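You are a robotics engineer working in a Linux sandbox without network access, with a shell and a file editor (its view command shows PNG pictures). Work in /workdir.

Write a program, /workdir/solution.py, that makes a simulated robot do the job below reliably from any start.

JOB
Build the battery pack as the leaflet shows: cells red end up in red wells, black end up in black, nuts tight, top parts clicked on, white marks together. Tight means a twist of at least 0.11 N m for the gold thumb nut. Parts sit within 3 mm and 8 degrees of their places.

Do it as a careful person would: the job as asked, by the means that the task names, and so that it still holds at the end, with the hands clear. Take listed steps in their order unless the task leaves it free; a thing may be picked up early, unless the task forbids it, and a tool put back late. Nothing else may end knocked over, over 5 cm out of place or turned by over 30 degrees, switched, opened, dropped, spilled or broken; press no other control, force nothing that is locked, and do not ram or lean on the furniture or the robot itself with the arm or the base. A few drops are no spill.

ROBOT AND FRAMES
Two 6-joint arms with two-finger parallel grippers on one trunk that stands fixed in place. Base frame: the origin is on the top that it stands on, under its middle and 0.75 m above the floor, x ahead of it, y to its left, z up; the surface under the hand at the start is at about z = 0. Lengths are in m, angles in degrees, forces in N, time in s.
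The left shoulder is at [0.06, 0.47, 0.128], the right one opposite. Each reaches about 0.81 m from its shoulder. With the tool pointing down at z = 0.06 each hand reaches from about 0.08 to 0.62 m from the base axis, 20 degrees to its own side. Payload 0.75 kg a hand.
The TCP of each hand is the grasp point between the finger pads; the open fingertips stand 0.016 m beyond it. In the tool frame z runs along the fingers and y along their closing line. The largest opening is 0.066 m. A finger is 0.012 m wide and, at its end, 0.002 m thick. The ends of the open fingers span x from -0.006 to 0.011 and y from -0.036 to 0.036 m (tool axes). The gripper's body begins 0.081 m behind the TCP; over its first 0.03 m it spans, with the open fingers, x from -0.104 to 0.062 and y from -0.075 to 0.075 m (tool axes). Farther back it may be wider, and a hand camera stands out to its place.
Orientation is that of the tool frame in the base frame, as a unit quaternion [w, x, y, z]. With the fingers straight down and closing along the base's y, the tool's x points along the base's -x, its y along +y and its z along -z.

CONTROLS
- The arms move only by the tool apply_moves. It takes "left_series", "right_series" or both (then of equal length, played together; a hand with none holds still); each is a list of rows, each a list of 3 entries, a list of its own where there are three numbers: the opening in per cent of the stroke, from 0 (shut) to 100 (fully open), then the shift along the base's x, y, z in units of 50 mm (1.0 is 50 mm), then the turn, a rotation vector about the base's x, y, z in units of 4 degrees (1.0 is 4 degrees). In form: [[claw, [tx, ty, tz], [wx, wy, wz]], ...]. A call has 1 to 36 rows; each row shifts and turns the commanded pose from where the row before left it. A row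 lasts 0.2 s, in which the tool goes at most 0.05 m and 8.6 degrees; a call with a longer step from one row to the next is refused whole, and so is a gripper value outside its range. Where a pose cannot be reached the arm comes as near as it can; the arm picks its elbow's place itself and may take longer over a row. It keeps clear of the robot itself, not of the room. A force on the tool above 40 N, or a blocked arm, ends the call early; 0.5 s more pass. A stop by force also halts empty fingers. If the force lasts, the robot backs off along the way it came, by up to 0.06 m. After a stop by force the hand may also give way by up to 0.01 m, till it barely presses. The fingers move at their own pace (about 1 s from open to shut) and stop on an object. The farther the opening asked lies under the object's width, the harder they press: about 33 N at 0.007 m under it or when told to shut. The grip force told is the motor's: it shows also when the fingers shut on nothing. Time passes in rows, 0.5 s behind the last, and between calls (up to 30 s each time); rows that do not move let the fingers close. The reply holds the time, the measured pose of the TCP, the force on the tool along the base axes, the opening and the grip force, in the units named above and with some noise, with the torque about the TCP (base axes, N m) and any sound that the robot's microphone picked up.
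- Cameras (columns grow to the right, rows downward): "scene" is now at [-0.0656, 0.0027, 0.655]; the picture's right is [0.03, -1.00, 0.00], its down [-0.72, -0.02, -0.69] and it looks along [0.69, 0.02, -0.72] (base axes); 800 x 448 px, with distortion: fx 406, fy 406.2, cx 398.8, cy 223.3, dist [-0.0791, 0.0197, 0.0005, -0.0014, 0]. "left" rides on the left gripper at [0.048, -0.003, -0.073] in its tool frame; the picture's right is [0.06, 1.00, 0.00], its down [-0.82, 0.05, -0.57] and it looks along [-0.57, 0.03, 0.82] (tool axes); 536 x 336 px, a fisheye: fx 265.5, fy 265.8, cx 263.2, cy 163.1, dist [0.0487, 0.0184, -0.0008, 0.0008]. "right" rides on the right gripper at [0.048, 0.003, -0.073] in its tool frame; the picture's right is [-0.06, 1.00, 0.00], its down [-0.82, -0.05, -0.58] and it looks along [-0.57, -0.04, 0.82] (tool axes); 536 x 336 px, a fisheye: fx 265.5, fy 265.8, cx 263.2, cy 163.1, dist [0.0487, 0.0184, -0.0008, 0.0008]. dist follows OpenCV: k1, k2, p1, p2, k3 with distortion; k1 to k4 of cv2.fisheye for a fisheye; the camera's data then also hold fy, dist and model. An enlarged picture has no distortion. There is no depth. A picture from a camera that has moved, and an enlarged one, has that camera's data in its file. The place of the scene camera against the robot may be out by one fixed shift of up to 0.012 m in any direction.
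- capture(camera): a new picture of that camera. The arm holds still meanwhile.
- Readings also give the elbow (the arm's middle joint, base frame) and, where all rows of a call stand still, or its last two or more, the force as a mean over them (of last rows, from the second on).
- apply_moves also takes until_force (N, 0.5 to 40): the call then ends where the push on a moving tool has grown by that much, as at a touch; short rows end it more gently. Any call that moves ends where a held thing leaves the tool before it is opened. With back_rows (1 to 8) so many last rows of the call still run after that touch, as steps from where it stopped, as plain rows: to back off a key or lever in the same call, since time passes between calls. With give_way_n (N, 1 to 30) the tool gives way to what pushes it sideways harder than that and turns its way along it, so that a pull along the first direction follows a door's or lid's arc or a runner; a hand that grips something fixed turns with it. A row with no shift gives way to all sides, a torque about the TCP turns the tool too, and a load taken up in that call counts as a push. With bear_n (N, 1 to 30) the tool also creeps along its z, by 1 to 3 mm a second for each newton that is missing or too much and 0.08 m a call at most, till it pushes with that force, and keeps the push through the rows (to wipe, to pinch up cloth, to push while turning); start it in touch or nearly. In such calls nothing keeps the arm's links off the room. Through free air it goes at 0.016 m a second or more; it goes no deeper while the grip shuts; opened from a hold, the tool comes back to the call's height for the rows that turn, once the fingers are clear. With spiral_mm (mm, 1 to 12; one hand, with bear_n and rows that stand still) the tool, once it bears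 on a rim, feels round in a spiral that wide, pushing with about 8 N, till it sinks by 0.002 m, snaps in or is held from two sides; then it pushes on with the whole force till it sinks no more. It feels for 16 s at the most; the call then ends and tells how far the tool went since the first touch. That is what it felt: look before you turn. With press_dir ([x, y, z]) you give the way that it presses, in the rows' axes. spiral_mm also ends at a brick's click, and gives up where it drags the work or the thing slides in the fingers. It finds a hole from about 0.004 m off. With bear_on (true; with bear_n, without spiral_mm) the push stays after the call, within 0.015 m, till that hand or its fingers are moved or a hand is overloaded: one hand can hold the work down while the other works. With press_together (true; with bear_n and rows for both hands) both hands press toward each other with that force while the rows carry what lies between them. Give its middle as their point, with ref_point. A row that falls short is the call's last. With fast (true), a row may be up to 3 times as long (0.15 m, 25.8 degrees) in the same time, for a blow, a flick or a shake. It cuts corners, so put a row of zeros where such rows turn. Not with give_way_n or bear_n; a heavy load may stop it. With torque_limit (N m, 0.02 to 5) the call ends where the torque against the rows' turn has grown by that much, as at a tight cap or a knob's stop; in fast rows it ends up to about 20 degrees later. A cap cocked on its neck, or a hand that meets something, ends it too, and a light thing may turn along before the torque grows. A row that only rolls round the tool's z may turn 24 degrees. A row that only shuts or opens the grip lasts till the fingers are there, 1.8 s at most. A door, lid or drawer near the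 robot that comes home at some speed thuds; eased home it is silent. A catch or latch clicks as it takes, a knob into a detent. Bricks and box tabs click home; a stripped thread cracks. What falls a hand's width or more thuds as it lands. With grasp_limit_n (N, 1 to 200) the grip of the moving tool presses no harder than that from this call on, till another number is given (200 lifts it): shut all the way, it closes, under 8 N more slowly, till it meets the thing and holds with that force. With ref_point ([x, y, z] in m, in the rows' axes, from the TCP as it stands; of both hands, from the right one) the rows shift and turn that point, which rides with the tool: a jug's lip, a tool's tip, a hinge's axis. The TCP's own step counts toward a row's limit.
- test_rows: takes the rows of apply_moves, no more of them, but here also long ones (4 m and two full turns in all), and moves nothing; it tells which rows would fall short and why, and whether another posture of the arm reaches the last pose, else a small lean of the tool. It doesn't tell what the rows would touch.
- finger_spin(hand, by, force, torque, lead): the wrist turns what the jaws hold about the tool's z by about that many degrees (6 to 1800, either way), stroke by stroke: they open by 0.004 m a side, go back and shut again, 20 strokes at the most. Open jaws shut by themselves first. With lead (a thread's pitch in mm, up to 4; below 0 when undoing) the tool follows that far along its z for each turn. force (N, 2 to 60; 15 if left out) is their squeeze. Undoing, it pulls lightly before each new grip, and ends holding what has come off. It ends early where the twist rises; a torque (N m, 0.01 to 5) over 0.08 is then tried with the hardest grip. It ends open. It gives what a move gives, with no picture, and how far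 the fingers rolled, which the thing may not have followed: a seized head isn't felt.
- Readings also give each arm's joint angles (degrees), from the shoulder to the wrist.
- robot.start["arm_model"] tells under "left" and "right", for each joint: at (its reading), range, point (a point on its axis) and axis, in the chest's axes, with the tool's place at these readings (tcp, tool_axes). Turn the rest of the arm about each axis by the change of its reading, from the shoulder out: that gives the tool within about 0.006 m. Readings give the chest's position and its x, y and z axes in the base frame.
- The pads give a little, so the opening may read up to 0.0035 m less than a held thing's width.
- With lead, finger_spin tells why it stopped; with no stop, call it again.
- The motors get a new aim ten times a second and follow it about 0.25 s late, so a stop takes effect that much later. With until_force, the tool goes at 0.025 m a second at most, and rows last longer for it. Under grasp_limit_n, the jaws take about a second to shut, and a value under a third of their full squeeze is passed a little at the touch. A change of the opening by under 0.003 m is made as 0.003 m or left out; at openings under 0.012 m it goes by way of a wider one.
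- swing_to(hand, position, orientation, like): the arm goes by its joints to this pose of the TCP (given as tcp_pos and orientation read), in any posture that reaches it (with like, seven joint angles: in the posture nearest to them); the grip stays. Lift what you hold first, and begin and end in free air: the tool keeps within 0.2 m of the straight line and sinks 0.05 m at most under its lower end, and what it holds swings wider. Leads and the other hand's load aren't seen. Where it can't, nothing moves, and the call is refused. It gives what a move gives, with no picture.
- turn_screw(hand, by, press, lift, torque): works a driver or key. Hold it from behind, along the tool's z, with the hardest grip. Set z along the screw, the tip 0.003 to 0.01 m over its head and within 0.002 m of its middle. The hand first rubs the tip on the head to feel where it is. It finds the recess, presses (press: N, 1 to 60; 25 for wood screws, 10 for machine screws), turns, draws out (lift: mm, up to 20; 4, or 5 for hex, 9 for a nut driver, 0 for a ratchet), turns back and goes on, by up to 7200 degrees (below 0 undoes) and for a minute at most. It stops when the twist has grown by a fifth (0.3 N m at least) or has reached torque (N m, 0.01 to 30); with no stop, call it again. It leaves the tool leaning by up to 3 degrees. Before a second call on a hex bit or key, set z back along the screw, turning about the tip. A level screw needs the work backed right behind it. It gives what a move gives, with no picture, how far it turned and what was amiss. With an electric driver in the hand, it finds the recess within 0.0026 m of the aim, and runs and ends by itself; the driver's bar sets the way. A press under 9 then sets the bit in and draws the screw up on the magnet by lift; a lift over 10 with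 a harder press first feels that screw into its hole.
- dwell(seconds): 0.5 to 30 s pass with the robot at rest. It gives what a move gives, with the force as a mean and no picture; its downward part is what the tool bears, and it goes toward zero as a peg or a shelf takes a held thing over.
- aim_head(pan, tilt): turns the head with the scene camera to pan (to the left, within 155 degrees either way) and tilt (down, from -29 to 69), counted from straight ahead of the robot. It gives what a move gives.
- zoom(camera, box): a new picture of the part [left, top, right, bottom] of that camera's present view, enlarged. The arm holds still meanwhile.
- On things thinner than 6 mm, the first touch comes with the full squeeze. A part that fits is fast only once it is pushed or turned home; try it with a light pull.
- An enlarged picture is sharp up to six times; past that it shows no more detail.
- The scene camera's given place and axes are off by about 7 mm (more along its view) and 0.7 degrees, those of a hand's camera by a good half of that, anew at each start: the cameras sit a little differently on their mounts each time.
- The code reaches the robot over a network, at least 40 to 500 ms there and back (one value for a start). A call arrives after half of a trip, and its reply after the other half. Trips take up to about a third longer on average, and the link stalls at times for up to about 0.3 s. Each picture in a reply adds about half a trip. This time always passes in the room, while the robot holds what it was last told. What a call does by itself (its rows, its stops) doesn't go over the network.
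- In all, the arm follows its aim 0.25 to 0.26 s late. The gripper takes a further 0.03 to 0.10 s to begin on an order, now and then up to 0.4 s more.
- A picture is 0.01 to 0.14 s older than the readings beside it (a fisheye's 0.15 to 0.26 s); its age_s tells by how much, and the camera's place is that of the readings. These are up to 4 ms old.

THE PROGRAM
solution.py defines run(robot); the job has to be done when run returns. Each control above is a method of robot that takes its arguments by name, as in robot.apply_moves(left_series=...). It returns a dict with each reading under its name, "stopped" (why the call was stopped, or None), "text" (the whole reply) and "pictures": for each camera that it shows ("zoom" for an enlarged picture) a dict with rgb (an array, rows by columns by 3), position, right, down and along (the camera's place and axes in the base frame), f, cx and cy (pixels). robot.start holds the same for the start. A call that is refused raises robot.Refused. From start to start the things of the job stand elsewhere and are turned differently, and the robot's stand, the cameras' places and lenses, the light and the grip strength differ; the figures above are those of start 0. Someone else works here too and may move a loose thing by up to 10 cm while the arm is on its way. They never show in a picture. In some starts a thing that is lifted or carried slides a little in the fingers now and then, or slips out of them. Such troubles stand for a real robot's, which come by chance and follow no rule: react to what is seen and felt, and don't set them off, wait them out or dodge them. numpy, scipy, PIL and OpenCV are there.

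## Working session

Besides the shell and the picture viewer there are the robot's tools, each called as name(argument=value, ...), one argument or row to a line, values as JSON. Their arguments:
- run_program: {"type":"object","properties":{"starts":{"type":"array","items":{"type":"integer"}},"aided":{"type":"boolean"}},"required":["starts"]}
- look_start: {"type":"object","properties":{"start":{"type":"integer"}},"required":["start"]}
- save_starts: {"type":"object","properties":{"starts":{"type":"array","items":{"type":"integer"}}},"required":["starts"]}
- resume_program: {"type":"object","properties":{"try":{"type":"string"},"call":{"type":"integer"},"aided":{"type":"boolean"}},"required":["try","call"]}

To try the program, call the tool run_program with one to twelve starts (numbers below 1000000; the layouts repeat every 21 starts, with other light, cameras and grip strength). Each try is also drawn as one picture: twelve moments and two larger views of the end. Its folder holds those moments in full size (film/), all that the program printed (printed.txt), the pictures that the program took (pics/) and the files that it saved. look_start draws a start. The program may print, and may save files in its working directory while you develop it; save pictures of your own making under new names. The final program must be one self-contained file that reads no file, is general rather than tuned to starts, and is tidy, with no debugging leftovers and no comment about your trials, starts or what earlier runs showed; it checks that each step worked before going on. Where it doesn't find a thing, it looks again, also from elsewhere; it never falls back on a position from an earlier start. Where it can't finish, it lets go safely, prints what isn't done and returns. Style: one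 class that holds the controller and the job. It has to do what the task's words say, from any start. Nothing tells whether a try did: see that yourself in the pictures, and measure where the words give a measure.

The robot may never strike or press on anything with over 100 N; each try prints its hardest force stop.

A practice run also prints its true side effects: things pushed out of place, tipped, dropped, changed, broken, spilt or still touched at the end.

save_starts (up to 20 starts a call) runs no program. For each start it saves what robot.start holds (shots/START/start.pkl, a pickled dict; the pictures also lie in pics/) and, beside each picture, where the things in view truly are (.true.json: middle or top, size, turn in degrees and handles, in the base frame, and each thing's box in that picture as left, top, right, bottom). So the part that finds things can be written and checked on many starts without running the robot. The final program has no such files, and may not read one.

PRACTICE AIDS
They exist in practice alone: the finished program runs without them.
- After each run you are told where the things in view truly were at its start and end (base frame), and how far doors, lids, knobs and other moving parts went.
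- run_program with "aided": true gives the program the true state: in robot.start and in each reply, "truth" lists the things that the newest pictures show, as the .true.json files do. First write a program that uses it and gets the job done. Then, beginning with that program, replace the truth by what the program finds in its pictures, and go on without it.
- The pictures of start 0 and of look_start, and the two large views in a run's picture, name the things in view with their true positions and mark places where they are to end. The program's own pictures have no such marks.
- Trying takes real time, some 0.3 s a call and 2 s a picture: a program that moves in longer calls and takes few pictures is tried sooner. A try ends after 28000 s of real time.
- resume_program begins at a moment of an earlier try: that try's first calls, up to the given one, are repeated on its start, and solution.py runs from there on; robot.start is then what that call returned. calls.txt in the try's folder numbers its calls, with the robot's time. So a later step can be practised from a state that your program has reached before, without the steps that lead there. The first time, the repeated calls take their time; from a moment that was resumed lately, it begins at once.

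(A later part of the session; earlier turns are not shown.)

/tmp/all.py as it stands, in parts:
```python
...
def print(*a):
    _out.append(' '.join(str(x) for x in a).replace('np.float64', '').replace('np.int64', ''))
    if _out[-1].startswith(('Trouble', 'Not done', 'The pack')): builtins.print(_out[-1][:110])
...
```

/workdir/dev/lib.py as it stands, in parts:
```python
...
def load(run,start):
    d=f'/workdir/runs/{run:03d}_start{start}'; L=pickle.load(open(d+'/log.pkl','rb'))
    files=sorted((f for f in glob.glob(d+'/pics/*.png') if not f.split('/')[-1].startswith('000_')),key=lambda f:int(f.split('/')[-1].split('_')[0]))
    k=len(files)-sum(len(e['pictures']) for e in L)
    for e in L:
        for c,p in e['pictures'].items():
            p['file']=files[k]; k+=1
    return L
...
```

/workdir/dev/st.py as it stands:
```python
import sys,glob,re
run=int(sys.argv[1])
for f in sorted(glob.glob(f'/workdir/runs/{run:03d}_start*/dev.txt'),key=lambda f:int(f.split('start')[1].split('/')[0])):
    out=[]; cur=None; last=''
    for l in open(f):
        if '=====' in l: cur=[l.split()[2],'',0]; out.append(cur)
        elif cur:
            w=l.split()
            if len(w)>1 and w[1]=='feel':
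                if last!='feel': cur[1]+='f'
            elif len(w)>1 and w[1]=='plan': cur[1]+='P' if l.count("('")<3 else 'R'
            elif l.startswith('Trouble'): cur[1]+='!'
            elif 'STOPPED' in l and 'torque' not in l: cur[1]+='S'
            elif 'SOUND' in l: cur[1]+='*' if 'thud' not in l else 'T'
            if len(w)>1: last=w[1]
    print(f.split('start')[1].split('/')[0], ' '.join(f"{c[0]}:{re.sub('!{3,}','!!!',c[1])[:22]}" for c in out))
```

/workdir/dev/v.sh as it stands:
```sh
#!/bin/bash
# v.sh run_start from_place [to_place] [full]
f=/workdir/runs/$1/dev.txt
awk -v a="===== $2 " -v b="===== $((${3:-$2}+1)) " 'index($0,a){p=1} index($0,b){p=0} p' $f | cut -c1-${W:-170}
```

```bash
cd /workdir; python3 dev/st.py 29; W=190 dev/v.sh 029_start36 6 | head -120
```

```text
30 0:Pf 1:Pf 2:Pf 3:Rf 4:R!Pf 5:Rf 6:Pff 7:Pf 8:Pf 9:Pf 10:Pf 11:Pf!!! 12:Pf 13:RPf* 14:Pf* 15:Pf*
36 0:Pf 1:Pf 2:Pf 3:Rf 4:Rf 5:Rf 6:Pfffffffff 7:Pf 8:Pf 9:Pf 10:Pf 11:Pf 12:P!Pf 13:R!R!!RPf*S* 14:Pf* 15:Pf*
37 0:Pf 1:Pf 2:Pf 3:Rf 4:Rf 5:Rf 6:Pff 7:Pf 8:Pf 9:Pf 10:Pf 11:Pf 12:Pf 13:Pf* 14:Pf* 15:Pf*
38 0:Pf 1:Pf 2:Pf 3:Rf 4:Rf 5:Rf 6:Pff 7:Pf 8:Pf 9:Pf 10:Pf 11:Pf 12:Pf 13:Pf* 14:Pf* 15:Pf*
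39 0:Pf 1:Pf 2:Pf 3:Rf 4:Rf 5:Rf 6:Pff 7:Pf 8:Pf 9:RPf 10:Pf 11:Pf 12:Pf 13:RPf* 14:RPf* 15:Pf*
40 0:PS!Pf 1:Pf 2:Pf 3:Rf 4:Rf 5:Rf 6:Pffffffffff 7:Pf 8:Pf 9:Pf 10:Pf 11:Pf 12:P!Pf 13:PfSfSfSfSfSfSfSfS!PfSf 14:RPf* 15:Pf*
42 0:Pf 1:Pf 2:Pf 3:Rf 4:Rf 5:Rf 6:Pff 7:Pf 8:Pf 9:P!Pf 10:Pf 11:P!Pf 12:Pf 13:Pf** 14:Pf* 15:Pf*
43 0:Pf 1:RPf 2:Pf 3:Rf 4:Rf 5:Rf 6:Pff 7:RPf 8:Pf 9:Pf 10:RPff 11:Pf 12:Pf 13:Pf* 14:Pf* 15:Pf*
47 0:Pf 1:Pf 2:Pf 3:Rf 4:Rf 5:Rf 6:Pfff 7:Pf 8:Pf 9:Pf 10:Pf 11:Pf 12:Pf 13:RPf* 14:Pf* 15:Pff*
49 0:Pf 1:RPf 2:Pf 3:Rf 4:Rf 5:Rf 6:Pfff 7:Pf 8:P!Pf 9:Pf 10:Pffff 11:Pf 12:Pf 13:RPffSfSfSfSfSfSfS!Pf* 14:Pf* 15:Pf*
53 0:Pf 1:Pf 2:Pf 3:Rf 4:Rf 5:Rf 6:Pfff!Pfff 7:Pf 8:RPf 9:P!P!Pf 10:Pf 11:Pf 12:Pf 13:RPf* 14:Pf* 15:P!Pf*
56 0:Pf 1:Pf 2:Pf 3:Rf 4:Rf 5:Rf 6:Pfff 7:Pf 8:Pf 9:Pf 10:Pf 11:Pf 12:Pf 13:P!P!Pf* 14:Pf* 15:Pf*
347 ===== 6 the spacer frame cpu 84
350  tiles H [  0.78 253.  ] cov:0.64/426 cel*:0.85/51 cel*:0.72/16 cel*:0.33/1 cel*:0.74/29 spa:0.74/760 lin:0.90/132 lin:0.90/136 lin:0.89/113 mod:0.86/62 cel*:0.70/25 cel*:0.76/39 nut:0.7
350 plan 7.6 [('right', 35, 59, [22, 13, 123, 51, 43, 73]), ('right', 35, 59, [44, 42, 62, 30, 54, 121])]
354   look r [-0.19 -0.08 -0.81  0.04  0.05 -0.  ] spacer frame 0.7 [-1.63, 0.85, 2.24, 0.24, -0.17, 0.16] H [ 0.83 16.  ] [-0.09 -0.12 -0.03]
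359   look r [-0.12 -0.05  0.09 -0.04  0.02 -0.01] spacer frame 0.69 [-0.06, 0.0, 0.07, 0.06, -0.03, -0.0] H [ 0.89 26.  ] [ 0.04 -0.05  0.01]
369   look r [-0.94  0.08  0.43 -0.03 -0.11  0.  ] spacer frame 0.67 [-0.35, -0.14, -0.38, 0.1, 0.08, -0.07] H [  0.75 610.  ] [-0.06  0.15 -0.  ]
373   look r [ 0.39 -0.23  0.17  0.03  0.01  0.02] spacer frame 0.66 [-0.03, 0.0, 0.06, -0.01, 0.02, 0.0] H [  0.7 588. ] [0.06 0.   0.02]
373     looked [ 1.67  0.95 41.7 ] [ 0.27  0.02 -0.  ] F [3.7, 4.3, 4.5] open 57.8
377     feel [ 0.16 -0.44 35.53] [-0.09  0.53 -0.01] F [-2.8, -2.7, 4.4] open 57.8
378     feel [ 0.08  0.04 35.55] [ 0.31  0.79 -0.02] F [4.5, 3.0, 8.9] open 57.8
379     feel [ 0.18  0.04 35.55] [ 0.31  0.79 -0.02] F [2.6, -0.5, 10.6] open 57.8
380     feel [ 0.17  0.15 35.47] [0.91 1.   0.13] F [6.2, 4.5, 11.6] open 57.8
381     feel [-0.11 -0.04 35.19] [ 0.99  0.97 -0.04] F [-5.6, -5.8, 4.2] open 57.8
382     feel [-0.11 -0.14 35.09] [ 0.99  0.97 -0.04] F [1.9, 0.0, 7.6] open 57.8
383     feel [-0.11 -0.14 35.09] [ 0.99  0.97 -0.04] F [1.7, -0.2, 8.4] open 57.8
384     feel [-0.11 -0.14 35.09] [ 0.99  0.97 -0.04] F [-8.5, -8.2, 4.2] open 57.8
385     feel [-0.11 -0.02 35.11] [1.09 0.87 0.02] F [-4.2, -7.3, 6.2] open 57.8
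387   look r [-0.05 -0.01  0.05 -0.01  0.02 -0.04] spacer frame 0.67 [-0.1, -0.02, -0.09, 0.03, -1.09, 0.03] H [  0.72 571.  ] [ 0.27  0.28 -0.07]
387     looked [ 0.62  0.72 35.42] [0.04 0.87 0.03] F [-4.2, -7.3, 6.2] open 57.8
393   look r [-0.04  0.06 -0.07 -0.02  0.03 -0.03] spacer frame 0.67 [0.0, 0.02, -0.01, 0.01, -0.02, 0.02] H [  0.73 587.  ] [0.12 0.06 0.05]
393     looked [ 1.17  2.47 47.26] [ 0.18 -0.48  0.03] F [9.9, 9.6, -2.5] open 57.8
397     feel [ 1.51  1.59 37.76] [ 0.52 -2.   -0.01] F [15.3, 13.5, 1.6] open 57.8
398     feel [ 1.44  1.53 37.8 ] [ 0.7  -2.13 -0.12] F [16.5, 15.7, 0.3] open 57.8
399     feel [ 0.49  1.3  37.67] [ 0.63 -1.9  -0.05] F [6.9, 6.8, -3.5] open 57.8
400     feel [ 0.49  1.31 37.87] [ 0.63 -1.9  -0.05] F [10.2, 10.1, -1.2] open 57.8
401     feel [ 0.39  1.2  37.97] [ 0.63 -1.9  -0.05] F [5.1, 4.3, -4.3] open 57.8
402     feel [ 1.43  1.66 38.21] [ 0.8  -2.28  0.08] F [15.9, 14.3, 0.7] open 57.8
403     feel [ 1.37  1.8  38.61] [ 1.05 -2.02  0.08] F [11.7, 10.4, -0.2] open 57.8
404     feel [ 1.06  1.71 38.41] [ 1.13 -1.89 -0.05] F [10.1, 9.5, -1.4] open 57.8
405     feel [ 0.28  0.51 36.27] [ 0.7  -2.02  0.09] F [13.8, 12.0, 0.7] open 57.8
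407   look r [-0.01  0.18  0.01  0.01 -0.03  0.01] spacer frame 0.66 [-0.13, -0.01, 0.03, -0.06, -0.99, -0.05] H [  0.7 584. ] [-0.15  0.06 -0.07]
407     looked [ 1.34  1.49 36.71] [-0.15 -2.16  0.16] F [13.8, 12.0, 0.7] open 57.8
413   look r [-0.   -0.2   0.09  0.   -0.   -0.01] spacer frame 0.66 [0.02, 0.01, -0.05, 0.02, -0.02, 0.02] H [  0.72 592.  ] [0.2  0.   0.06]
413     looked [ 2.19  1.29 44.67] [-0.24  0.21 -0.03] F [-8.4, -7.9, -0.1] open 57.8
417     feel [ 0.63  0.77 36.28] [0.15 0.23 0.04] F [-3.5, -2.5, 3.9] open 57.8
418     feel [ 0.27  0.28 35.76] [0.22 0.46 0.11] F [0.0, 0.2, 3.7] open 57.8
419     feel [ 0.12  0.08 35.55] [0.3  0.74 0.03] F [5.4, 4.8, 5.5] open 57.8
420     feel [ 0.02 -0.02 35.45] [0.3  0.74 0.04] F [-1.3, -1.0, 3.7] open 57.8
421     feel [-0.09 -0.12 35.35] [0.3  0.74 0.04] F [4.6, 3.8, 7.1] open 57.8
422     feel [-0.09 -0.12 35.35] [0.3  0.74 0.04] F [4.1, 2.7, 5.9] open 57.8
423     feel [-0.06 -0.07 35.29] [0.55 0.48 0.05] F [10.1, 8.1, 8.9] open 57.8
424     feel [-0.16 -0.07 35.19] [0.55 0.48 0.05] F [8.5, 7.6, 10.2] open 57.8
425     feel [-0.16 -0.07 35.19] [0.55 0.48 0.05] F [2.6, 1.4, 7.1] open 57.8
427   look r [-0.01 -0.05  0.23 -0.   -0.01  0.03] spacer frame 0.65 [-0.06, -0.02, -0.02, 0.02, -0.64, 0.01] H [  0.72 585.  ] [ 0.03  0.09 -0.1 ]
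427     looked [ 0.64  0.87 35.67] [0.05 0.44 0.07] F [2.6, 1.4, 7.1] open 57.8
433   look r [-0.27 -0.07 -0.18 -0.01  0.02 -0.02] spacer frame 0.65 [0.05, 0.02, -0.02, 0.03, 0.41, -0.05] H [  0.73 590.  ] [0.04 0.02 0.06]
433     looked [ 1.66  1.82 46.27] [ 0.36 -0.28 -0.02] F [1.5, 3.1, -4.7] open 57.8
437     feel [ 0.23  0.17 36.89] [ 0.89 -0.8  -0.26] F [14.9, 13.4, 1.6] open 57.8
438     feel [-0.32  0.33 36.42] [ 1.25 -1.11  0.16] F [14.4, 14.7, 0.2] open 57.8
439     feel [-0.29  0.32 36.62] [ 1.14 -1.21  0.21] F [10.3, 9.8, -2.1] open 57.8
440     feel [-0.59 -0.32 36.29] [ 0.97 -0.72 -0.23] F [4.6, 5.6, -3.5] open 57.8
441     feel [-0.49 -0.42 36.39] [ 0.99 -1.    0.1 ] F [5.9, 5.5, -3.1] open 57.8
442     feel [-0.47 -0.43 36.59] [ 0.89 -1.11  0.16] F [1.4, 1.4, -4.1] open 57.8
443     feel [ 0.64  0.09 36.53] [ 0.87 -1.6   0.09] F [9.3, 9.0, -0.3] open 57.8
444     feel [ 0.88  0.2  36.75] [ 0.9  -1.73 -0.04] F [9.1, 8.6, -0.9] open 57.8
445     feel [ 1.1   1.03 37.16] [ 0.97 -1.8  -0.07] F [8.7, 6.5, 0.6] open 57.8
447   look r [ 0.15  0.06  0.06  0.01 -0.01 -0.02] spacer frame 0.65 [-0.12, -0.01, 0.04, -0.07, -0.83, 0.05] H [  0.71 601.  ] [-0.17  0.    0.  ]
447     looked [ 2.31  2.05 37.62] [ 0.27 -1.97 -0.26] F [8.7, 6.5, 0.6] open 57.8
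453   look r [-0.23 -0.16  0.03 -0.01 -0.03  0.01] spacer frame 0.66 [0.05, 0.01, -0.1, 0.03, -0.04, 0.01] H [  0.74 574.  ] [0.   0.01 0.01]
453     looked [ 1.49 -0.11 42.38] [-0.2   0.35 -0.19] F [-15.1, -13.6, -2.4] open 57.8
457     feel [ 0.18  0.02 35.67] [-0.22  1.14  0.1 ] F [-11.8, -10.6, 0.2] open 57.8
458     feel [ 0.19  0.14 35.8 ] [-0.11  1.09 -0.  ] F [-10.6, -9.9, 3.8] open 57.8
459     feel [ 0.19  0.14 35.8 ] [-0.11  1.09 -0.  ] F [-11.2, -9.3, 2.4] open 57.8
460     feel [ 0.19  0.24 35.8 ] [-0.11  1.09 -0.  ] F [-2.6, -2.1, 5.0] open 57.8
461     feel [ 0.18  0.22 35.77] [-0.22  1.14  0.1 ] F [-14.3, -13.8, 0.2] open 57.8
462     feel [ 0.18  0.22 35.77] [-0.22  1.14  0.1 ] F [-14.6, -13.9, 0.6] open 57.8
463     feel [ 0.25  0.29 35.73] [-0.39  1.53 -0.04] F [-15.8, -15.9, 1.1] open 57.8
464     feel [ 0.25  0.19 35.73] [-0.39  1.53 -0.04] F [6.7, 4.4, 7.9] open 57.8
465     feel [ 0.25  0.29 35.63] [-0.39  1.53 -0.04] F [-4.8, -6.1, 4.9] open 57.8
467   look r [ 0.07  0.1   0.13 -0.01 -0.01  0.02] spacer frame 0.67 [0.02, -0.02, -0.01, 0.04, 0.29, 0.02] H [  0.75 616.  ] [ 0.26  0.15 -0.07]
467     looked [ 1.05  1.29 36.39] [-0.01  1.51  0.04] F [-4.8, -6.1, 4.9] open 57.8
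473   look r [ 0.05  0.16 -0.13  0.    0.04 -0.01] spacer frame 0.66 [0.01, 0.02, 0.07, 0.01, 0.54, -0.07] H [  0.72 613.  ] [0.02 0.02 0.05]
473     looked [ 0.29  2.32 45.41] [ 1.14 -0.31  0.19] F [14.0, 13.0, -0.9] open 57.8
477     feel [ 0.02  1.3  37.08] [ 0.78 -1.64 -0.02] F [16.1, 15.4, 0.7] open 57.8
478     feel [-0.19  0.99 36.58] [ 0.78 -1.64 -0.01] F [15.1, 13.4, -0.5] open 57.8
479     feel [-0.59 -0.36 34.95] [ 0.6  -1.67  0.07] F [16.9, 15.8, -0.3] open 57.8
480     feel [-0.38 -0.24 35.17] [ 0.68 -1.74  0.05] F [13.7, 12.4, -0.3] open 57.8
481     feel [-0.24 -0.14 35.49] [ 0.68 -1.9  -0.  ] F [0.5, 1.6, -3.9] open 57.8
482     feel [-1.02  0.4  35.88] [ 0.93 -1.69  0.15] F [7.2, 7.1, -0.5] open 57.8
483     feel [ 0.8   0.44 36.23] [ 0.96 -1.87 -0.34] F [14.2, 13.6, 1.0] open 57.8
484     feel [ 0.15 -0.69 35.27] [ 0.35 -2.28  0.13] F [8.3, 7.9, -0.3] open 57.8
485     feel [ 0.6   0.8  36.52] [ 1.22 -2.7  -0.17] F [6.5, 5.3, -3.1] open 57.8
487   look r [-0.17  0.02  0.17 -0.   -0.01 -0.04] spacer frame 0.66 [-0.1, -0.0, -0.06, -0.11, -1.04, 0.02] H [  0.71 592.  ] [-0.12 -0.04 -0.04]
487     looked [ 1.77  1.79 36.96] [ 0.24 -2.79 -0.19] F [6.5, 5.3, -3.1] open 57.8
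493   look r [-0.02 -0.31  0.05 -0.01  0.03  0.  ] spacer frame 0.67 [0.04, 0.01, -0.09, 0.04, -0.05, 0.03] H [  0.73 584.  ] [0.15 0.05 0.02]
493     looked [ 1.54  1.38 43.22] [ 0.03  0.55 -0.01] F [-10.7, -9.8, -0.5] open 57.8
497     feel [ 1.56  1.61 39.09] [ 0.02  0.73 -0.06] F [-0.3, -2.4, 5.9] open 57.8
498     feel [-0.1  -0.47 35.42] [-0.67  1.47  0.28] F [-15.1, -14.4, -1.6] open 57.8
499     feel [-0.21 -0.36 35.53] [-0.59  1.6   0.15] F [-9.8, -8.1, 1.0] open 57.8
500     feel [-0.23 -0.34 35.33] [-0.49  1.7   0.1 ] F [0.7, -0.8, 4.5] open 57.8
501     feel [-0.03 -0.22 35.24] [-0.41  1.57  0.23] F [4.3, 2.3, 5.3] open 57.8
502     feel [-0.13 -0.24 35.13] [-0.49  1.7   0.1 ] F [-5.0, -5.6, 1.3] open 57.8
503     feel [ 0.14  0.09 35.56] [-0.41  1.52 -0.12] F [-5.0, -7.0, 4.7] open 57.8
504     feel [ 1.29  0.49 35.88] [ 0.02  1.86 -0.36] F [-7.6, -8.4, 3.3] open 57.8
505     feel [ 1.06  0.46 35.75] [-0.13  2.02 -0.31] F [-14.7, -14.0, 0.6] open 57.8
507   look r [ 0.16  0.05  0.22  0.01 -0.05  0.04] spacer frame 0.67 [0.02, -0.02, -0.06, 0.04, 0.19, 0.0] H [  0.73 608.  ] [ 0.42  0.46 -0.07]
507     looked [ 1.35  1.28 36.49] [ 0.16  1.9  -0.13] F [-14.7, -14.0, 0.6] open 57.8
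512   look r [-0.15 -0.1  -0.07 -0.01 -0.03 -0.01] spacer frame 0.67 [-0.01, -0.0, 0.05, 0.01, 0.11, -0.02] H [  0.73 596.  ] [ 0.03  0.04 -0.03]
512     looked [ 0.36  1.6  45.38] [ 0.22 -0.24 -0.01] F [16.1, 13.8, -1.0] open 57.8
516     feel [ 0.09 -0.59 35.9 ] [ 0.74 -1.06 -0.5 ] F [15.7, 12.6, 0.7] open 57.8
517     feel [-0.15 -0.46 35.7 ] [ 0.92 -1.14 -0.26] F [14.0, 11.7, 1.3] open 57.8
518     feel [ 0.18  0.08 36.03] [ 1.07 -1.55 -0.06] F [9.0, 7.4, -1.5] open 57.8
519     feel [ 0.09  0.07 36.13] [ 0.99 -1.68  0.07] F [7.9, 7.1, -2.6] open 57.8
520     feel [ 1.02  1.06 37.08] [ 1.35 -2.09  0.27] F [13.4, 10.5, 2.3] open 57.8
521     feel [ 0.74  1.03 36.79] [ 1.75 -1.78  0.12] F [15.4, 12.6, 1.2] open 57.8
522     feel [-0.18  0.92 36.39] [ 1.75 -1.57  0.03] F [15.2, 13.8, 0.5] open 57.8
523     feel [-0.55  0.27 35.57] [ 1.53 -1.65  0.  ] F [15.2, 12.7, 1.0] open 57.8
524     feel [-0.98 -1.72 33.57] [ 0.56 -1.8   0.21] F [-0.3, -0.8, -4.1] open 57.8
526   look r [ 0.01  0.01 -0.07 -0.01  0.03 -0.01] spacer frame 0.65 [-0.11, -0.0, -0.07, -0.02, -1.13, 0.07] H [  0.69 590.  ] [0.02 0.01 0.01]
526     looked [-0.19 -0.58 34.07] [-0.46 -1.86  0.01] F [-0.3, -0.8, -4.1] open 57.8
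531   look r [-0.07  0.11  0.06  0.    0.01  0.  ] spacer frame 0.64 [-0.02, -0.01, 0.03, -0.0, -0.03, 0.0] H [  0.67 577.  ] [0.4  0.44 0.08]
531     looked [ 0.36  0.47 28.55] [0.02 0.05 0.04] F [-16.1, -15.2, 0.3] open 57.8
535     feel [ 0.1   0.39 20.1 ] [-0.52  0.64 -0.1 ] F [-16.0, -13.5, 0.1] open 57.8
536     feel [-0.04  0.6  19.8 ] [-0.42  0.69  0.  ] F [-13.1, -11.2, 0.6] open 57.8
537     feel [-0.04  0.6  19.8 ] [-0.42  0.69  0.  ] F [-6.0, -5.0, 1.5] open 57.8
538     feel [-0.08  0.6  19.68] [-0.42  0.84  0.05] F [-5.5, -4.2, 2.1] open 57.8
539     feel [-0.27 -0.03 17.53] [-0.45  1.12  0.24] F [-13.7, -11.5, -2.2] open 57.8
541   look r [ 0.2  -0.27 -0.04 -0.04  0.04 -0.01] spacer frame 0.64 [0.02, 0.02, -0.08, -0.03, -0.02, -0.01] H [  0.67 539.  ] [ 0.99  1.22 -0.06]
541     looked [ 0.03 -0.31 18.12] [-0.42  1.06  0.22] F [-13.7, -11.5, -2.2] open 57.8
542     down [ 0.31 -0.49  0.53] [-0.26 -0.25  0.14] F [2.6, 1.4, 5.0] open 57.8
```

```bash
cd /workdir; W=200 dev/v.sh 029_start36 13 | head -70
```

```text
1158 ===== 13 the balance module cpu 195
1161  tiles H [  0.79 104.  ] cov*:0.78/220 cel*:0.55/9 cel*:0.00/0 cel*:0.00/0 cel*:0.00/0 spa*:0.34/120 lin*:0.00/0 lin*:0.19/30 lin*:0.22/30 mod:0.81/60 cel*:0.67/10 cel*:0.00/0 fus:0.00/0 nut*:0.6
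1161 plan 25.8 [('right', 45, 25, [30, 57, 47, 42, 48, -65]), ('right', 45, 25, [45, 26, 106, 69, 34, -103]), ('left', 30, 25, [-58, 32, 88, -16, 32, 28]), ('left', 30, 25, [-43, 38, 58, -24, 65, 54])
1165   look r [ 0.22 -0.21  1.03 -0.05 -0.11  0.06] module 0.53 [-0.39, -0.01, 0.19, -0.16, -0.12, -0.17] H [  0.73 403.  ] [-0.47 -0.12  0.04]
1170   look r [-0.07 -0.02 -0.05 -0.04  0.02 -0.02] module 0.51 [0.03, 0.13, 0.28, 0.13, -0.13, -0.05] H [  0.72 390.  ] [-0.14 -0.02  0.03]
Trouble: the fingers missed the module.
1185  tiles H [  0.78 179.  ] cov*:0.83/270 cel*:0.58/10 cel*:0.00/0 cel*:0.00/0 cel*:0.64/12 spa*:0.31/194 lin*:0.16/29 lin*:0.09/31 lin*:0.18/31 mod:0.28/63 cel*:0.64/9 cel*:0.00/0 fus:0.67/53 nut*:
1186 plan 26.1 [('right', 36, 25, [32, 60, 39, 28, 56, 127]), ('right', 35, 25, [41, 24, 105, 47, 45, 84]), ('left', 35, 25, [-60, 36, 83, -18, 29, 28]), ('left', 35, 25, [-41, 35, 64, -30, 60, 60])]
1189   look r [ 0.23 -0.24  0.17  0.04 -0.16  0.07] module 0.55 [-1.0, -0.27, 1.01, -1.09, 3.04, -0.79] H [  0.73 403.  ] [-0.14 -0.1   0.  ]
1193   look r [ 0.5  -0.1   0.02  0.01  0.06  0.06] module 0.7 [0.6, 0.03, -0.69, 0.27, -0.8, -0.0] H [  0.75 404.  ] [ 0.14 -0.   -0.01]
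Trouble: the fingers missed the module.
Trouble: the right arm was stopped (a pose was out of reach).
1211  tiles H [  0.79 179.  ] cov*:0.84/271 cel*:0.67/10 cel*:0.00/0 cel*:0.00/0 cel*:0.64/12 spa*:0.30/194 lin*:0.16/29 lin*:0.12/31 lin*:0.16/30 cel*:0.55/9 cel*:0.00/0 fus:0.75/53 nut*:0.68/32 cap:
1211 plan 26.0 [('right', 45, 25, [30, 57, 49, 41, 47, -65]), ('right', 45, 25, [46, 25, 109, 71, 32, -103]), ('left', 30, 25, [-55, 34, 84, -27, 40, 52]), ('left', 30, 25, [-43, 38, 58, -24, 65, 54])
1214   look r [ 0.76 -0.39  0.    0.01 -0.16  0.02] module 0.6 [1.25, -0.57, -0.41, 0.14, -0.38, -0.91] H [  0.71 408.  ] [-0.3  -0.09  0.01]
1217   look r [-0.12 -0.18 -0.   -0.04  0.01 -0.01] module 0.61 [0.09, -0.11, -0.0, 0.06, -0.29, -0.02] H [  0.72 413.  ] [ 0.03 -0.02  0.02]
1227   look r [ 0.51 -0.01 -0.62 -0.03  0.01 -0.06] module 0.73 [-2.78, -0.15, 0.5, -0.47, -8.91, -2.86] H [  0.77 256.  ] [ 0.48  0.13 -0.14]
1233   look r [ 0.21 -0.03 -0.45 -0.03 -0.01  0.02] module 0.67 [1.1, 0.33, -0.0, -0.03, -0.18, -0.18] H [  0.73 237.  ] [-0.02  0.   -0.01]
1236  tiles H [  0.79 171.  ] cov*:0.81/220 cel*:0.67/10 cel*:0.00/0 cel*:0.00/0 cel*:0.62/11 spa*:0.31/150 lin*:0.13/29 lin*:0.07/26 lin*:0.09/30 cel*:0.54/11 cel*:0.00/0 fus:0.75/53 nut*:0.69/33 cap
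1236 plan 8.3 [('right', 35, 25, [49, 26, 101, 43, 33, -74]), ('right', 35, 25, [42, 37, 61, 29, 60, -57])]
1239   look r [ 0.01 -0.08  0.13  0.   -0.01 -0.02] module 0.62 [-0.01, 0.04, -0.01, 0.01, 0.01, -0.0] H [  0.71 227.  ] [ 0.27  0.03 -0.14]
1244   look r [-0.09 -0.11  0.23 -0.03  0.01 -0.02] module 0.69 [-0.01, -0.06, 0.24, -0.04, -0.19, -0.03] H [  0.72 212.  ] [ 0.08  0.   -0.01]
1254   look r [-0.29  0.13 -0.29  0.03  0.09 -0.12] module 0.62 [-0.34, -0.14, -0.5, 0.08, 0.05, 0.06] H [  0.77 722.  ] [-0.08 -0.1   0.01]
1260   look r [-0.09  0.12  0.26 -0.04 -0.06  0.01] module 0.61 [-0.02, 0.02, -0.1, -0.13, -0.14, 0.07] H [  0.75 692.  ] [ 0.03  0.05 -0.01]
1260     looked [-0.75 -0.46 10.7 ] [ 0.15  0.34 -0.03] F [-13.8, -11.0, -1.8] open 23.8
1264     feel [-0.3  -0.43  4.48] [-0.08  0.74  0.3 ] F [-7.7, -5.3, 0.8] open 23.8
1265     feel [-0.23 -0.01  2.74] [0.27 1.25 0.29] F [1.6, 0.9, 3.7] open 23.8
1267   look r [ 0.02  0.14  0.09 -0.02 -0.04  0.04] module 0.61 [-0.14, -0.03, -0.22, 0.26, -0.6, -0.04] H [  0.74 684.  ] [-0.02  0.01 -0.01]
1267     looked [-0.24 -0.08  2.65] [0.81 0.85 0.25] F [1.6, 0.9, 3.7] open 23.8
1269     bear [-0.05 -0.1   1.5   0.25  0.21  0.1 ] [8.34, 7.73, 10.44]
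1270     bear [-0.05 -1.51  1.49  0.25  0.21  0.1 ] [12.27, 9.66, 13.12]
1271     bear [ 0.97  0.61  1.45  0.39  0.28 -0.54] [-7.37, -5.55, 10.32]
1272     bear [-1.09  0.52  1.56  0.25 -0.17  0.67] [14.75, 13.54, 12.38]
1273     bear [-0.14 -0.41  1.3   0.17  0.34 -0.03] [-6.88, -4.13, 17.61]
1274     bear [-0.12 -1.82  1.29 -0.    0.47  0.09] [12.17, 11.6, 19.45]
1275     bear [ 0.68  0.29  1.14  0.32  0.61 -0.79] [-0.79, 2.74, 19.26]
1276     bear [-1.57  0.09  1.41  0.25  0.05  1.07] [16.23, 15.0, 20.18]
1277 SOUND ['heard: snap']
1277     bear [-0.62 -0.93  0.68 -0.01  0.38  0.41] [-7.94, -4.0, 24.72]
1278 STOPPED stopped in row 3 (right hand): the force on the tool passed its limit at 40 N (the readings are from after the stop); the commanded pose is now the measured one
1278 SOUND ['heard: pop']
1279     pushed [-0.06 -0.58  5.81] [ 0.1  -0.05 -0.15] F [2.2, 1.8, -5.5] open 23.8
1283   look r [ 0.24 -0.14 -0.38  0.05  0.11 -0.05] module 0.71 [-0.53, -0.45, 1.63, 0.09, 0.23, 0.32] H [  0.82 596.  ] [-0.44 -0.58  0.1 ]
1283   miss [0.24 1.73 0.32] holder [ 5.84  2.88 -0.57]
```

```bash
cd /workdir; ls runs/029_start36 | head -30; ls runs/029_start36/film; grep -h SOUND runs/029_start*/dev.txt | awk '{$1=""; print}' | sort | uniq -c; grep -l pop runs/*/dev.txt; W=200 dev/v.sh 029_start36 14 15 | grep -v "tiles H"
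```

```text
calls.txt
dev.txt
film
film.png
log.pkl
pics
printed.txt
snap_0.txt
snap_1.txt
snap_10.txt
snap_11.txt
snap_12.txt
snap_13.txt
snap_14.txt
snap_15.txt
snap_2.txt
snap_3.txt
snap_4.txt
snap_5.txt
snap_6.txt
snap_7.txt
snap_8.txt
snap_9.txt
solution.py
start.pkl
00_0s.png
01_46s.png
02_97s.png
03_161s.png
04_257s.png
05_415s.png
06_683s.png
07_855s.png
08_1066s.png
09_1323s.png
10_1638s.png
11_1952s.png
      2  SOUND ['heard: pop']
     36  SOUND ['heard: snap']
runs/029_start36/dev.txt
runs/029_start42/dev.txt
1283 ===== 14 the fuse cpu 219
1286 plan 12.0 [('left', 23, 28, [-21, 36, 79, 26, 66, -99]), ('left', 65, 28, [-67, 28, 91, 78, 58, 69])]
1290   look l [-0.28 -0.4   0.29  0.02  0.07  0.12] fuse 0.68 [-0.68, 0.5, 0.89, 0.3, -0.26, 0.05] H [0. 0.] [0. 0. 0.]
1294   look l [-0.19 -0.01  0.17 -0.02  0.04  0.08] fuse 0.62 [-0.2, -0.01, 0.1, 0.07, 0.19, 0.17] H [0. 0.] [0. 0. 0.]
1300   look l [ 0.12  0.21 -0.05  0.12 -0.06  0.12] fuse 0.62 [-0.61, -0.14, 0.11, -0.45, -0.95, -0.14] H [  0.61 255.  ] [ 0.14 -0.14 -0.08]
1304   look l [-0.16  0.42  0.19 -0.03 -0.06 -0.02] fuse 0.66 [0.1, 0.05, -0.12, -0.07, -0.04, -0.15] H [  0.63 212.  ] [0.06 0.05 0.08]
1304     looked [-1.03 -0.57 16.98] [ 0.08 -0.1  -0.27] F [1.3, -2.3, 3.4] open 28.8
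1308     feel [0.45 0.55 9.4 ] [-0.1  -0.8   0.38] F [-4.3, 8.0, 4.7] open 28.8
1309     feel [0.99 0.5  9.59] [ 0.12 -1.11  0.25] F [-3.4, 5.1, 5.1] open 28.8
1310     feel [0.79 0.4  9.49] [ 0.12 -1.11  0.25] F [-3.7, 6.3, 6.3] open 28.8
1311     feel [0.43 0.35 9.32] [ 0.22 -1.21  0.31] F [-2.1, 3.7, 6.2] open 28.8
1312     feel [0.43 0.35 9.22] [ 0.22 -1.21  0.31] F [-1.6, 4.0, 5.6] open 28.8
1313     feel [0.29 0.21 8.39] [ 0.37 -1.12  0.28] F [-4.3, 9.9, 4.8] open 28.8
1314     feel [0.36 0.15 8.32] [ 0.53 -1.53  0.25] F [-3.6, 8.5, 5.0] open 28.8
1315     feel [1.06 0.17 8.3 ] [ 0.31 -1.78  0.37] F [-1.5, 1.8, 5.5] open 28.8
1316     feel [0.53 0.06 8.24] [ 0.37 -1.94  0.28] F [-1.1, -0.3, 5.1] open 28.8
1318   look l [-0.08 -0.35  0.05  0.01  0.03 -0.11] fuse 0.43 [-0.42, 0.11, -0.35, -0.11, -1.21, -0.02] H [  0.66 195.  ] [ 0.09 -0.47  0.04]
1318     looked [-0.78 -0.16  7.71] [ 0.28 -0.78  0.01] F [-1.1, -0.3, 5.1] open 28.8
1320     bear [-0.07 -0.04 -1.13  0.28  0.21 -0.14] [-8.29, 10.2, 15.02]
1321     bear [ 0.12 -1.25  0.59  0.02  0.06 -0.18] [1.3, -6.1, 10.93]
1322     bear [ 1.06  0.88  0.42  0.17  0.06 -0.38] [-7.2, 15.83, 14.75]
1323     bear [-0.31  0.78  0.96 -0.26  0.42  0.22] [-3.75, -0.63, 12.0]
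1324 SOUND ['heard: snap']
1324     bear [ 0.83  0.04 -2.5  -0.01  0.48 -0.34] [-9.74, 16.82, 24.31]
1326     pushed [ 1.65 -0.22 -0.35] [-0.46 -0.08 -0.08] F [0.8, 4.7, 3.4] open 28.6
1330   look l [0.12 0.01 0.02 0.01 0.05 0.  ] fuse 0.51 [0.48, -0.86, 0.01, 0.03, 0.4, 0.02] H [  0.54 353.  ] [ 0.58 -0.7  -0.01]
1330   miss [0.2  0.08 0.49] holder [ 6.6   1.66 -0.54]
1330 ===== 15 the dust cap cpu 225
1333 plan 7.3 [('left', 15, 18, [-13, 10, 120, 6, 36, -17]), ('left', 15, 18, [-41, 37, 55, -12, 78, 51])]
1336   look l [ 0.03  0.15  0.12 -0.01  0.05  0.  ] cap 0.98 [0.57, -0.11, -0.5, -0.29, -0.12, -0.02] H [0. 0.] [0. 0. 0.]
1339   look l [-0.04  0.2  -0.12 -0.02  0.03 -0.01] cap 0.85 [-0.04, 0.1, 0.08, -0.07, -0.08, -0.0] H [0. 0.] [0. 0. 0.]
1345   look l [-0.48  0.04 -0.06  0.16 -0.12 -0.11] cap 0.8 [-0.27, 0.22, -0.35, 0.04, -0.79, -0.01] H [  0.74 495.  ] [-0.23 -0.15  0.08]
1351   look l [ 0.4  -0.07  0.02  0.1   0.01  0.08] cap 0.72 [0.07, 0.01, 0.02, -0.07, 0.33, 0.02] H [  0.74 573.  ] [ 0.15  0.06 -0.09]
1351     looked [ 0.09  0.43 18.12] [ 1.   -0.04 -0.78] F [-10.0, 9.1, -1.8] open 16.6
1355     feel [ 0.12 -0.01  7.91] [ 1.56  0.67 -3.09] F [-17.6, 16.5, -1.7] open 16.6
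1356     feel [ 0.22 -0.01  7.91] [ 1.56  0.67 -3.09] F [-7.5, 5.8, 3.5] open 16.6
1357     feel [ 0.18 -0.38  7.7 ] [ 1.39  0.32 -4.6 ] F [-6.1, 5.5, 3.9] open 16.6
1358     feel [ 0.2  -0.29  7.5 ] [ 1.38  0.46 -3.48] F [8.9, -7.1, 10.9] open 16.6
1359     feel [ 0.06 -0.35  5.21] [ 1.46  0.56 -3.33] F [4.5, -3.9, 5.7] open 16.6
1361   look l [-0.12 -0.25  0.08  0.07  0.01 -0.05] cap 0.75 [0.26, -0.15, -0.05, 0.25, 1.28, -0.07] H [  0.74 515.  ] [-0.   -0.1  -0.01]
1361     looked [-0.03 -0.23  5.21] [ 2.95  0.76 -3.41] F [4.5, -3.9, 5.7] open 16.6
1363     bear [-0.39  0.28 -2.07  0.26  0.22  0.14] [11.08, -10.15, 9.27]
1364     bear [-0.39 -0.91  0.9   0.26  0.2  -0.02] [16.18, -14.65, 12.66]
1365     bear [ 1.02  0.7   1.   -0.    0.28  0.2 ] [7.97, -5.06, 19.01]
1366     bear [-0.8   0.52  1.08  0.34  0.47 -0.02] [-1.03, 0.82, 14.23]
1367     bear [-0.38  0.4   0.8   0.25  0.04  0.01] [-0.68, 0.27, 14.42]
1368     bear [-0.38 -0.79  0.99  0.16  0.28 -0.02] [8.56, -8.72, 18.01]
1369 SOUND ['heard: snap']
1369     bear [ 0.54  1.12  0.12  0.39  0.33 -0.05] [2.72, -1.67, 22.97]
1371     pushed [-0.48  0.43  0.13] [0.21 0.25 0.31] F [-9.5, 8.3, 2.0] open 16.6
1375   look l [-0.22 -0.12 -0.05 -0.07 -0.09 -0.04] cap 0.93 [-0.32, 0.17, 0.14, -0.13, -0.09, 0.02] H [  0.75 457.  ] [-0.33  0.13  0.03]
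1375   miss [0.06 0.12 0.1 ] holder [ 6.05  1.77 -0.49]
The pack is built.
calls 1377 cpu 232
```

```bash
cd /workdir; W=200 dev/v.sh 029_start42 13 | grep -v "tiles H"; cat runs/029_start36/printed.txt | tail -20; sed -n '1275,1284p' runs/029_start36/calls.txt | cut -c1-250; ls runs/029_start36/pics | tail -8
```

```text
1042 ===== 13 the balance module cpu 184
1045 plan 13.7 [('left', 35, 40, [-66, 30, 93, 43, 51, -94]), ('left', 35, 40, [-62, 39, 56, 33, 69, -69])]
1049   look l [-0.18 -0.4   0.33 -0.07  0.11 -0.03] module 0.75 [0.13, -0.29, -0.01, -0.11, -0.66, -0.18] H [  0.64 359.  ] [-0.09 -0.06 -0.06]
1052   look l [-0.07 -0.06 -0.19 -0.02  0.04 -0.02] module 0.71 [0.04, 0.05, 0.01, 0.03, -0.28, 0.03] H [  0.63 356.  ] [ 0.07  0.03 -0.03]
1058   look l [ 0.27  0.27 -0.01 -0.01 -0.09 -0.03] module 0.82 [-0.67, 0.09, -0.33, -0.21, -1.0, -0.06] H [  0.62 616.  ] [-0.24 -0.08  0.01]
1064   look l [-0.24  0.11 -0.    0.   -0.09  0.06] module 0.8 [0.1, -0.07, 0.04, 0.27, 0.32, 0.03] H [  0.61 477.  ] [ 0.36  0.04 -0.04]
1064     looked [ 0.35 -0.15  9.49] [-0.01  0.02  0.17] F [-3.8, 5.7, 1.8] open 38.7
1065     feel [ 0.83 -0.49  6.14] [-0.13  0.04  0.19] F [-0.1, -1.5, 4.4] open 38.7
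1066     feel [ 0.55 -0.53  4.69] [-0.01  0.28  0.23] F [-2.4, 2.0, 4.6] open 38.7
1067     feel [0.09 0.41 2.15] [0.4  0.49 0.12] F [-2.0, 4.1, 2.0] open 38.7
1069   look l [ 0.01 -0.34 -0.05 -0.09 -0.    0.03] module 0.76 [0.1, -0.02, 0.07, -0.05, 0.35, -0.04] H [  0.62 406.  ] [-0.22  0.01  0.03]
1069     looked [ 0.15 -0.1   1.4 ] [0.21 0.75 0.25] F [-2.0, 4.1, 2.0] open 38.7
1071     bear [ 0.2   0.61  2.04 -0.08 -0.35  0.02] [5.19, -6.57, 9.01]
1072     bear [ 0.23 -0.66  2.03  0.   -0.11  0.19] [9.16, -17.39, 12.71]
1073     bear [ 1.37  1.27  1.94  0.33 -0.14 -0.34] [-6.43, 12.5, 10.06]
1074     bear [-0.2   1.25  1.93  0.07 -0.08  0.24] [8.16, -15.52, 13.33]
1075     bear [ 0.43  0.72  1.74  0.11 -0.25  0.21] [-2.78, 8.83, 17.74]
1076     bear [ 0.11 -0.39  1.84 -0.11 -0.34  0.13] [11.89, -19.62, 20.16]
1077     bear [ 1.29  1.59  1.73  0.56 -0.03 -0.26] [-5.35, 14.02, 17.46]
1078     bear [-0.57  1.67  1.82  0.02  0.02  0.82] [6.73, -13.12, 22.32]
1079 SOUND ['heard: snap']
1079     bear [ 0.25  0.94  1.02  0.09 -0.1   0.32] [-2.49, 9.57, 25.89]
1081 SOUND ['heard: pop']
1081     pushed [0.33 0.22 1.47] [ 0.16 -0.24  0.1 ] F [-6.5, 11.4, 0.7] open 38.7
1085   look l [ 0.11  0.41  0.02  0.03 -0.07 -0.01] module 0.77 [0.43, 0.17, 0.99, 0.09, -0.22, 0.19] H [  0.61 569.  ] [-0.07  0.37  0.06]
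1085   miss [0.65 1.05 0.42] holder [-4.97 -2.   -0.14]
Trouble: the nut is no longer where it was.
Trouble: the fingers missed the module.
Trouble: the fingers missed the module.
Trouble: the right arm was stopped (a pose was out of reach).
The pack is built.
1275 1814.0 s apply_moves
1276 1815.4 s apply_moves
1277 1817.2 s apply_moves
1278 1818.3 s apply_moves
1279 1820.0 s apply_moves
1280 1821.4 s apply_moves
1281 1823.4 s apply_moves
1282 1823.4 s zoom
1283 1823.5 s zoom
1284 1824.2 s zoom
992_zoom.json
992_zoom.png
993_zoom.json
993_zoom.png
996_zoom.json
996_zoom.png
997_zoom.json
997_zoom.png
```

```bash
cd /workdir; cat dev/pic.py; python3 - <<'P'
import pickle
L=pickle.load(open('runs/029_start36/log.pkl','rb'))
for k in (1276,1277,1278):
    print(k+1, L[k]['text'][:900]); print()
P
```

```text
# pic.py run start call... : raw pictures of those calls
import sys,glob,pickle,cv2,numpy as np
sys.path.append('/workdir'); from mont import mont
run,st=map(int,sys.argv[1:3]); d=f'/workdir/runs/{run:03d}_start{st}'; L=pickle.load(open(d+'/log.pkl','rb'))
files=sorted((f for f in glob.glob(d+'/pics/*.png') if not f.split('/')[-1].startswith('000_')),key=lambda f:int(f.split('/')[-1].split('_')[0]))
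k=len(files)-sum(len(e['pictures']) for e in L); F={}
for n,e in enumerate(L,1):
    for c in e['pictures']: F[n]=files[k]; k+=1
ims=[cv2.imread(F[int(n)]) for n in sys.argv[3:]]
ims=[cv2.copyMakeBorder(i,0,max(0,450-i.shape[0]),0,max(0,640-i.shape[1]),0)[:450,:640] if i.shape[1]<=640 else cv2.copyMakeBorder(j:=cv2.resize(i,None,fx=640/i.shape[1],fy=640/i.shape[1],interpolation=cv2.INTER_AREA),0,max(0,450-j.shape[0]),0,0,0)[:450] for i in ims]
mont(ims,'/workdir/v/a.png',2)
1277 t: 1817.2
left_tcp_pos: [0.3276, 0.6248, 0.2657]
left_orientation: [0.004, -0.266, 0.964, -0.004]
left_wrist_force: [0.1, 0.2, 0.3]
left_mean force: [0.27, -0.16, -0.1]
left_moment: [0.0, -0.04, 0.01]
left_opening: 0.0
left_gripper_force: 26.0
left_joint angles: [-30.4, -9.4, 0.0, 93.4, 0.6, 95.8, 0.5]
left_elbow: [0.0679, 0.475, 0.4342]
right_tcp_pos: [0.4486, -0.0036, 0.1305]
right_orientation: [0.193, -0.66, 0.692, 0.22]
right_wrist_force: [-7.0, -3.8, 26.4]
right_mean force: [-7.94, -4.0, 24.72]
right_moment: [0.26, -0.72, -0.36]
right_opening: 0.0238
right_gripper_force: 33.2
right_joint angles: [42.0, 38.0, 0.0, 58.2, 28.8, 63.7, -53.6]
right_elbow: [0.2318, -0.315, 0.328]
right joints allow a turn about the tool's z of: [220.0, -120.0]
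chest position: [0.0001, 0.0001, 0.1279]
chest axes: [[1.0, 0.0, 0.0004], [0.0, 1.0, 0.0], [-0.0004, 0.0, 1.0]]
head pan, tilt: [0.0, 52.1]
heard: 

1278 t: 1818.3
left_tcp_pos: [0.3276, 0.6248, 0.2657]
left_orientation: [0.004, -0.266, 0.964, -0.004]
left_wrist_force: [-0.8, 0.0, -0.5]
left_mean force: [0.37, -0.08, -0.2]
left_moment: [0.01, 0.0, 0.02]
left_opening: 0.0
left_gripper_force: 25.5
left_joint angles: [-30.4, -9.4, 0.0, 93.4, 0.6, 95.8, 0.5]
left_elbow: [0.0679, 0.475, 0.4342]
right_tcp_pos: [0.4487, -0.0037, 0.1306]
right_orientation: [0.193, -0.66, 0.692, 0.221]
right_wrist_force: [-6.5, -6.8, 0.4]
right_mean force: [10.36, 11.9, 34.63]
right_moment: [0.03, -0.09, -0.06]
right_opening: 0.0238
right_gripper_force: 33.1
right_joint angles: [42.0, 38.0, 0.0, 58.1, 28.8, 63.7, -53.6]
right_elbow: [0.2318, -0.315, 0.328]
right joints allow a turn about the tool's z of: [220.0, -120.0]
chest position: [0.0001, 0.0001, 0.1279]
chest axes: [[1.0, 0.0, 0.0001], [0.0, 1.0, 0.0], [-0.0001, 0.0, 1.0]]
head pan, tilt: [0.0, 52.1]
heard:

1279 t: 1820.0
left_tcp_pos: [0.3276, 0.6248, 0.2657]
left_orientation: [0.004, -0.266, 0.964, -0.004]
left_wrist_force: [0.4, 0.4, 0.5]
left_mean force: [-0.04, -0.07, -0.35]
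left_moment: [0.02, 0.01, 0.01]
left_opening: 0.0
left_gripper_force: 25.8
left_joint angles: [-30.4, -9.4, 0.0, 93.4, 0.6, 95.8, 0.5]
left_elbow: [0.0679, 0.475, 0.4342]
right_tcp_pos: [0.4491, -0.0033, 0.1349]
right_orientation: [0.197, -0.657, 0.694, 0.217]
right_wrist_force: [2.2, 1.8, -5.5]
right_mean force: [2.65, 1.79, -5.78]
right_moment: [-0.22, 0.22, 0.13]
right_opening: 0.0238
right_gripper_force: 32.6
right_joint angles: [42.2, 37.4, 0.0, 58.3, 28.3, 63.4, -53.0]
right_elbow: [0.2301, -0.316, 0.33]
right joints allow a turn about the tool's z of: [220.0, -120.0]
chest position: [0.0001, 0.0001, 0.1279]
chest axes: [[1.0, 0.0, 0.0], [0.0, 1.0, 0.0], [0.0, 0.0, 1.0]]
head pan, tilt: [0.0, 52.1]
stops so far: 1
```

```bash
cd /workdir; python3 - <<'P'
import pickle,numpy as np
np.set_printoptions(precision=2,suppress=True,linewidth=200)
L=pickle.load(open('runs/029_start36/log.pkl','rb'))
for k in list(range(382,390))+list(range(403,409))+list(range(423,429)):
    e=L[k-1]; print(k,e['control'],e['post']['right']['T'][:3,3],np.degrees(e['post']['right']['read'])/57.2958, e.get('right_tcp_pos'))
P
grep -h -A0 "miss \[" runs/029_start*/dev.txt | wc -l; for f in runs/029_start*/dev.txt; do awk '/===== 13/{p=1} p&&/ miss /{printf "%s %s %s | ", $3,$4,$5} END{print ""}' $f; done
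```

```text
382 apply_moves [442.62  15.94 108.43] [ 43.39  40.35  58.72  32.14  59.09 124.75] [0.4438, 0.0184, 0.1111]
383 apply_moves [442.62  15.94 108.43] [ 43.39  40.35  58.72  32.14  59.09 124.75] [0.4438, 0.0184, 0.1111]
384 apply_moves [442.62  15.94 108.43] [ 43.39  40.35  58.72  32.14  59.09 124.75] [0.4438, 0.0184, 0.1111]
385 apply_moves [442.61  16.04 108.43] [ 43.39  40.29  58.87  32.24  58.92 124.56] [0.4438, 0.0185, 0.1111]
386 zoom [442.61  16.04 108.43] [ 43.39  40.29  58.87  32.24  58.92 124.56] None
387 zoom [442.61  16.04 108.43] [ 43.39  40.29  58.87  32.24  58.92 124.56] None
388 apply_moves [442.32  15.77 107.79] [ 43.69  40.29  58.66  30.91  59.03 124.92] [0.4435, 0.0182, 0.1103]
389 apply_moves [442.03  17.   113.76] [ 43.69  39.84  58.59  31.34  58.99 125.31] [0.4432, 0.0194, 0.1163]
403 apply_moves [443.86  18.11 111.71] [ 43.82  38.84  61.28  31.99  55.28 122.77] [0.4452, 0.0204, 0.1143]
404 apply_moves [443.55  18.   111.5 ] [ 43.82  38.77  61.49  32.13  55.16 122.8 ] [0.4449, 0.0203, 0.1141]
405 apply_moves [442.77  16.9  109.44] [ 43.89  38.69  61.86  31.75  55.08 122.77] [0.4441, 0.0192, 0.112]
406 zoom [442.77  16.9  109.44] [ 43.89  38.69  61.86  31.75  55.08 122.77] None
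407 zoom [442.77  16.9  109.44] [ 43.89  38.69  61.86  31.75  55.08 122.77] None
408 apply_moves [441.3   15.82 118.52] [ 43.32  38.73  60.21  33.08  58.01 123.97] [0.4425, 0.018, 0.1213]
423 apply_moves [443.01  16.3  108.36] [ 43.12  39.57  60.8   34.15  56.91 122.46] [0.4443, 0.0187, 0.1112]
424 apply_moves [442.91  16.3  108.26] [ 43.12  39.56  60.85  34.16  56.88 122.44] [0.4442, 0.0187, 0.1111]
425 apply_moves [442.91  16.3  108.26] [ 43.12  39.56  60.85  34.16  56.88 122.44] [0.4442, 0.0187, 0.1111]
426 zoom [442.91  16.3  108.26] [ 43.12  39.56  60.85  34.16  56.88 122.44] None
427 zoom [442.91  16.3  108.26] [ 43.12  39.56  60.85  34.16  56.88 122.44] None
428 apply_moves [441.44  15.55 108.23] [ 43.3   39.35  61.08  33.55  56.98 123.58] [0.4427, 0.018, 0.1108]
438
[0.09 0.81 0.87] | [ 0.18 -0.23 | [ 0.13 -0.03 | 
[0.24 1.73 0.32] | [0.2 0.08 0.49] | [0.06 0.12 0.1 | 
[0.12 0.6 0.3 | [0.1 0.22 0.35] | [0. 0.09 0.01] | 
[0.09 0.59 0.47] | [ 0.24 -1.54 | [0.08 0.05 0.19] | 
[0.17 0.63 0.23] | [ 0.06 -0.32 | [0.05 0.11 0.22] | 
[0.19 0.27 0.56] | [ 0.29 -0.44 | [0.09 0.05 0.17] | 
[0.65 1.05 0.42] | [ 0.47 -0.89 | [0.03 0.1 0.1 | 
[0.11 0.52 0.2 | [0.24 0.25 0.48] | [0.04 0.19 0.51] | 
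[0.1 0.61 0.25] | [ 0.33 -1.09 | [0.03 0.09 0.09] | 
[0.12 0.58 0.39] | [ 0.68 -0.65 | [0.2 0.32 0.31] | 
[0.03 0.67 0.18] | [0.03 0.23 0.24] | [0.09 0.05 0.33] | 
[ 0.13 -0.04 | [ 0.15 -0.33 | [0.03 0.11 0.18] | 
```

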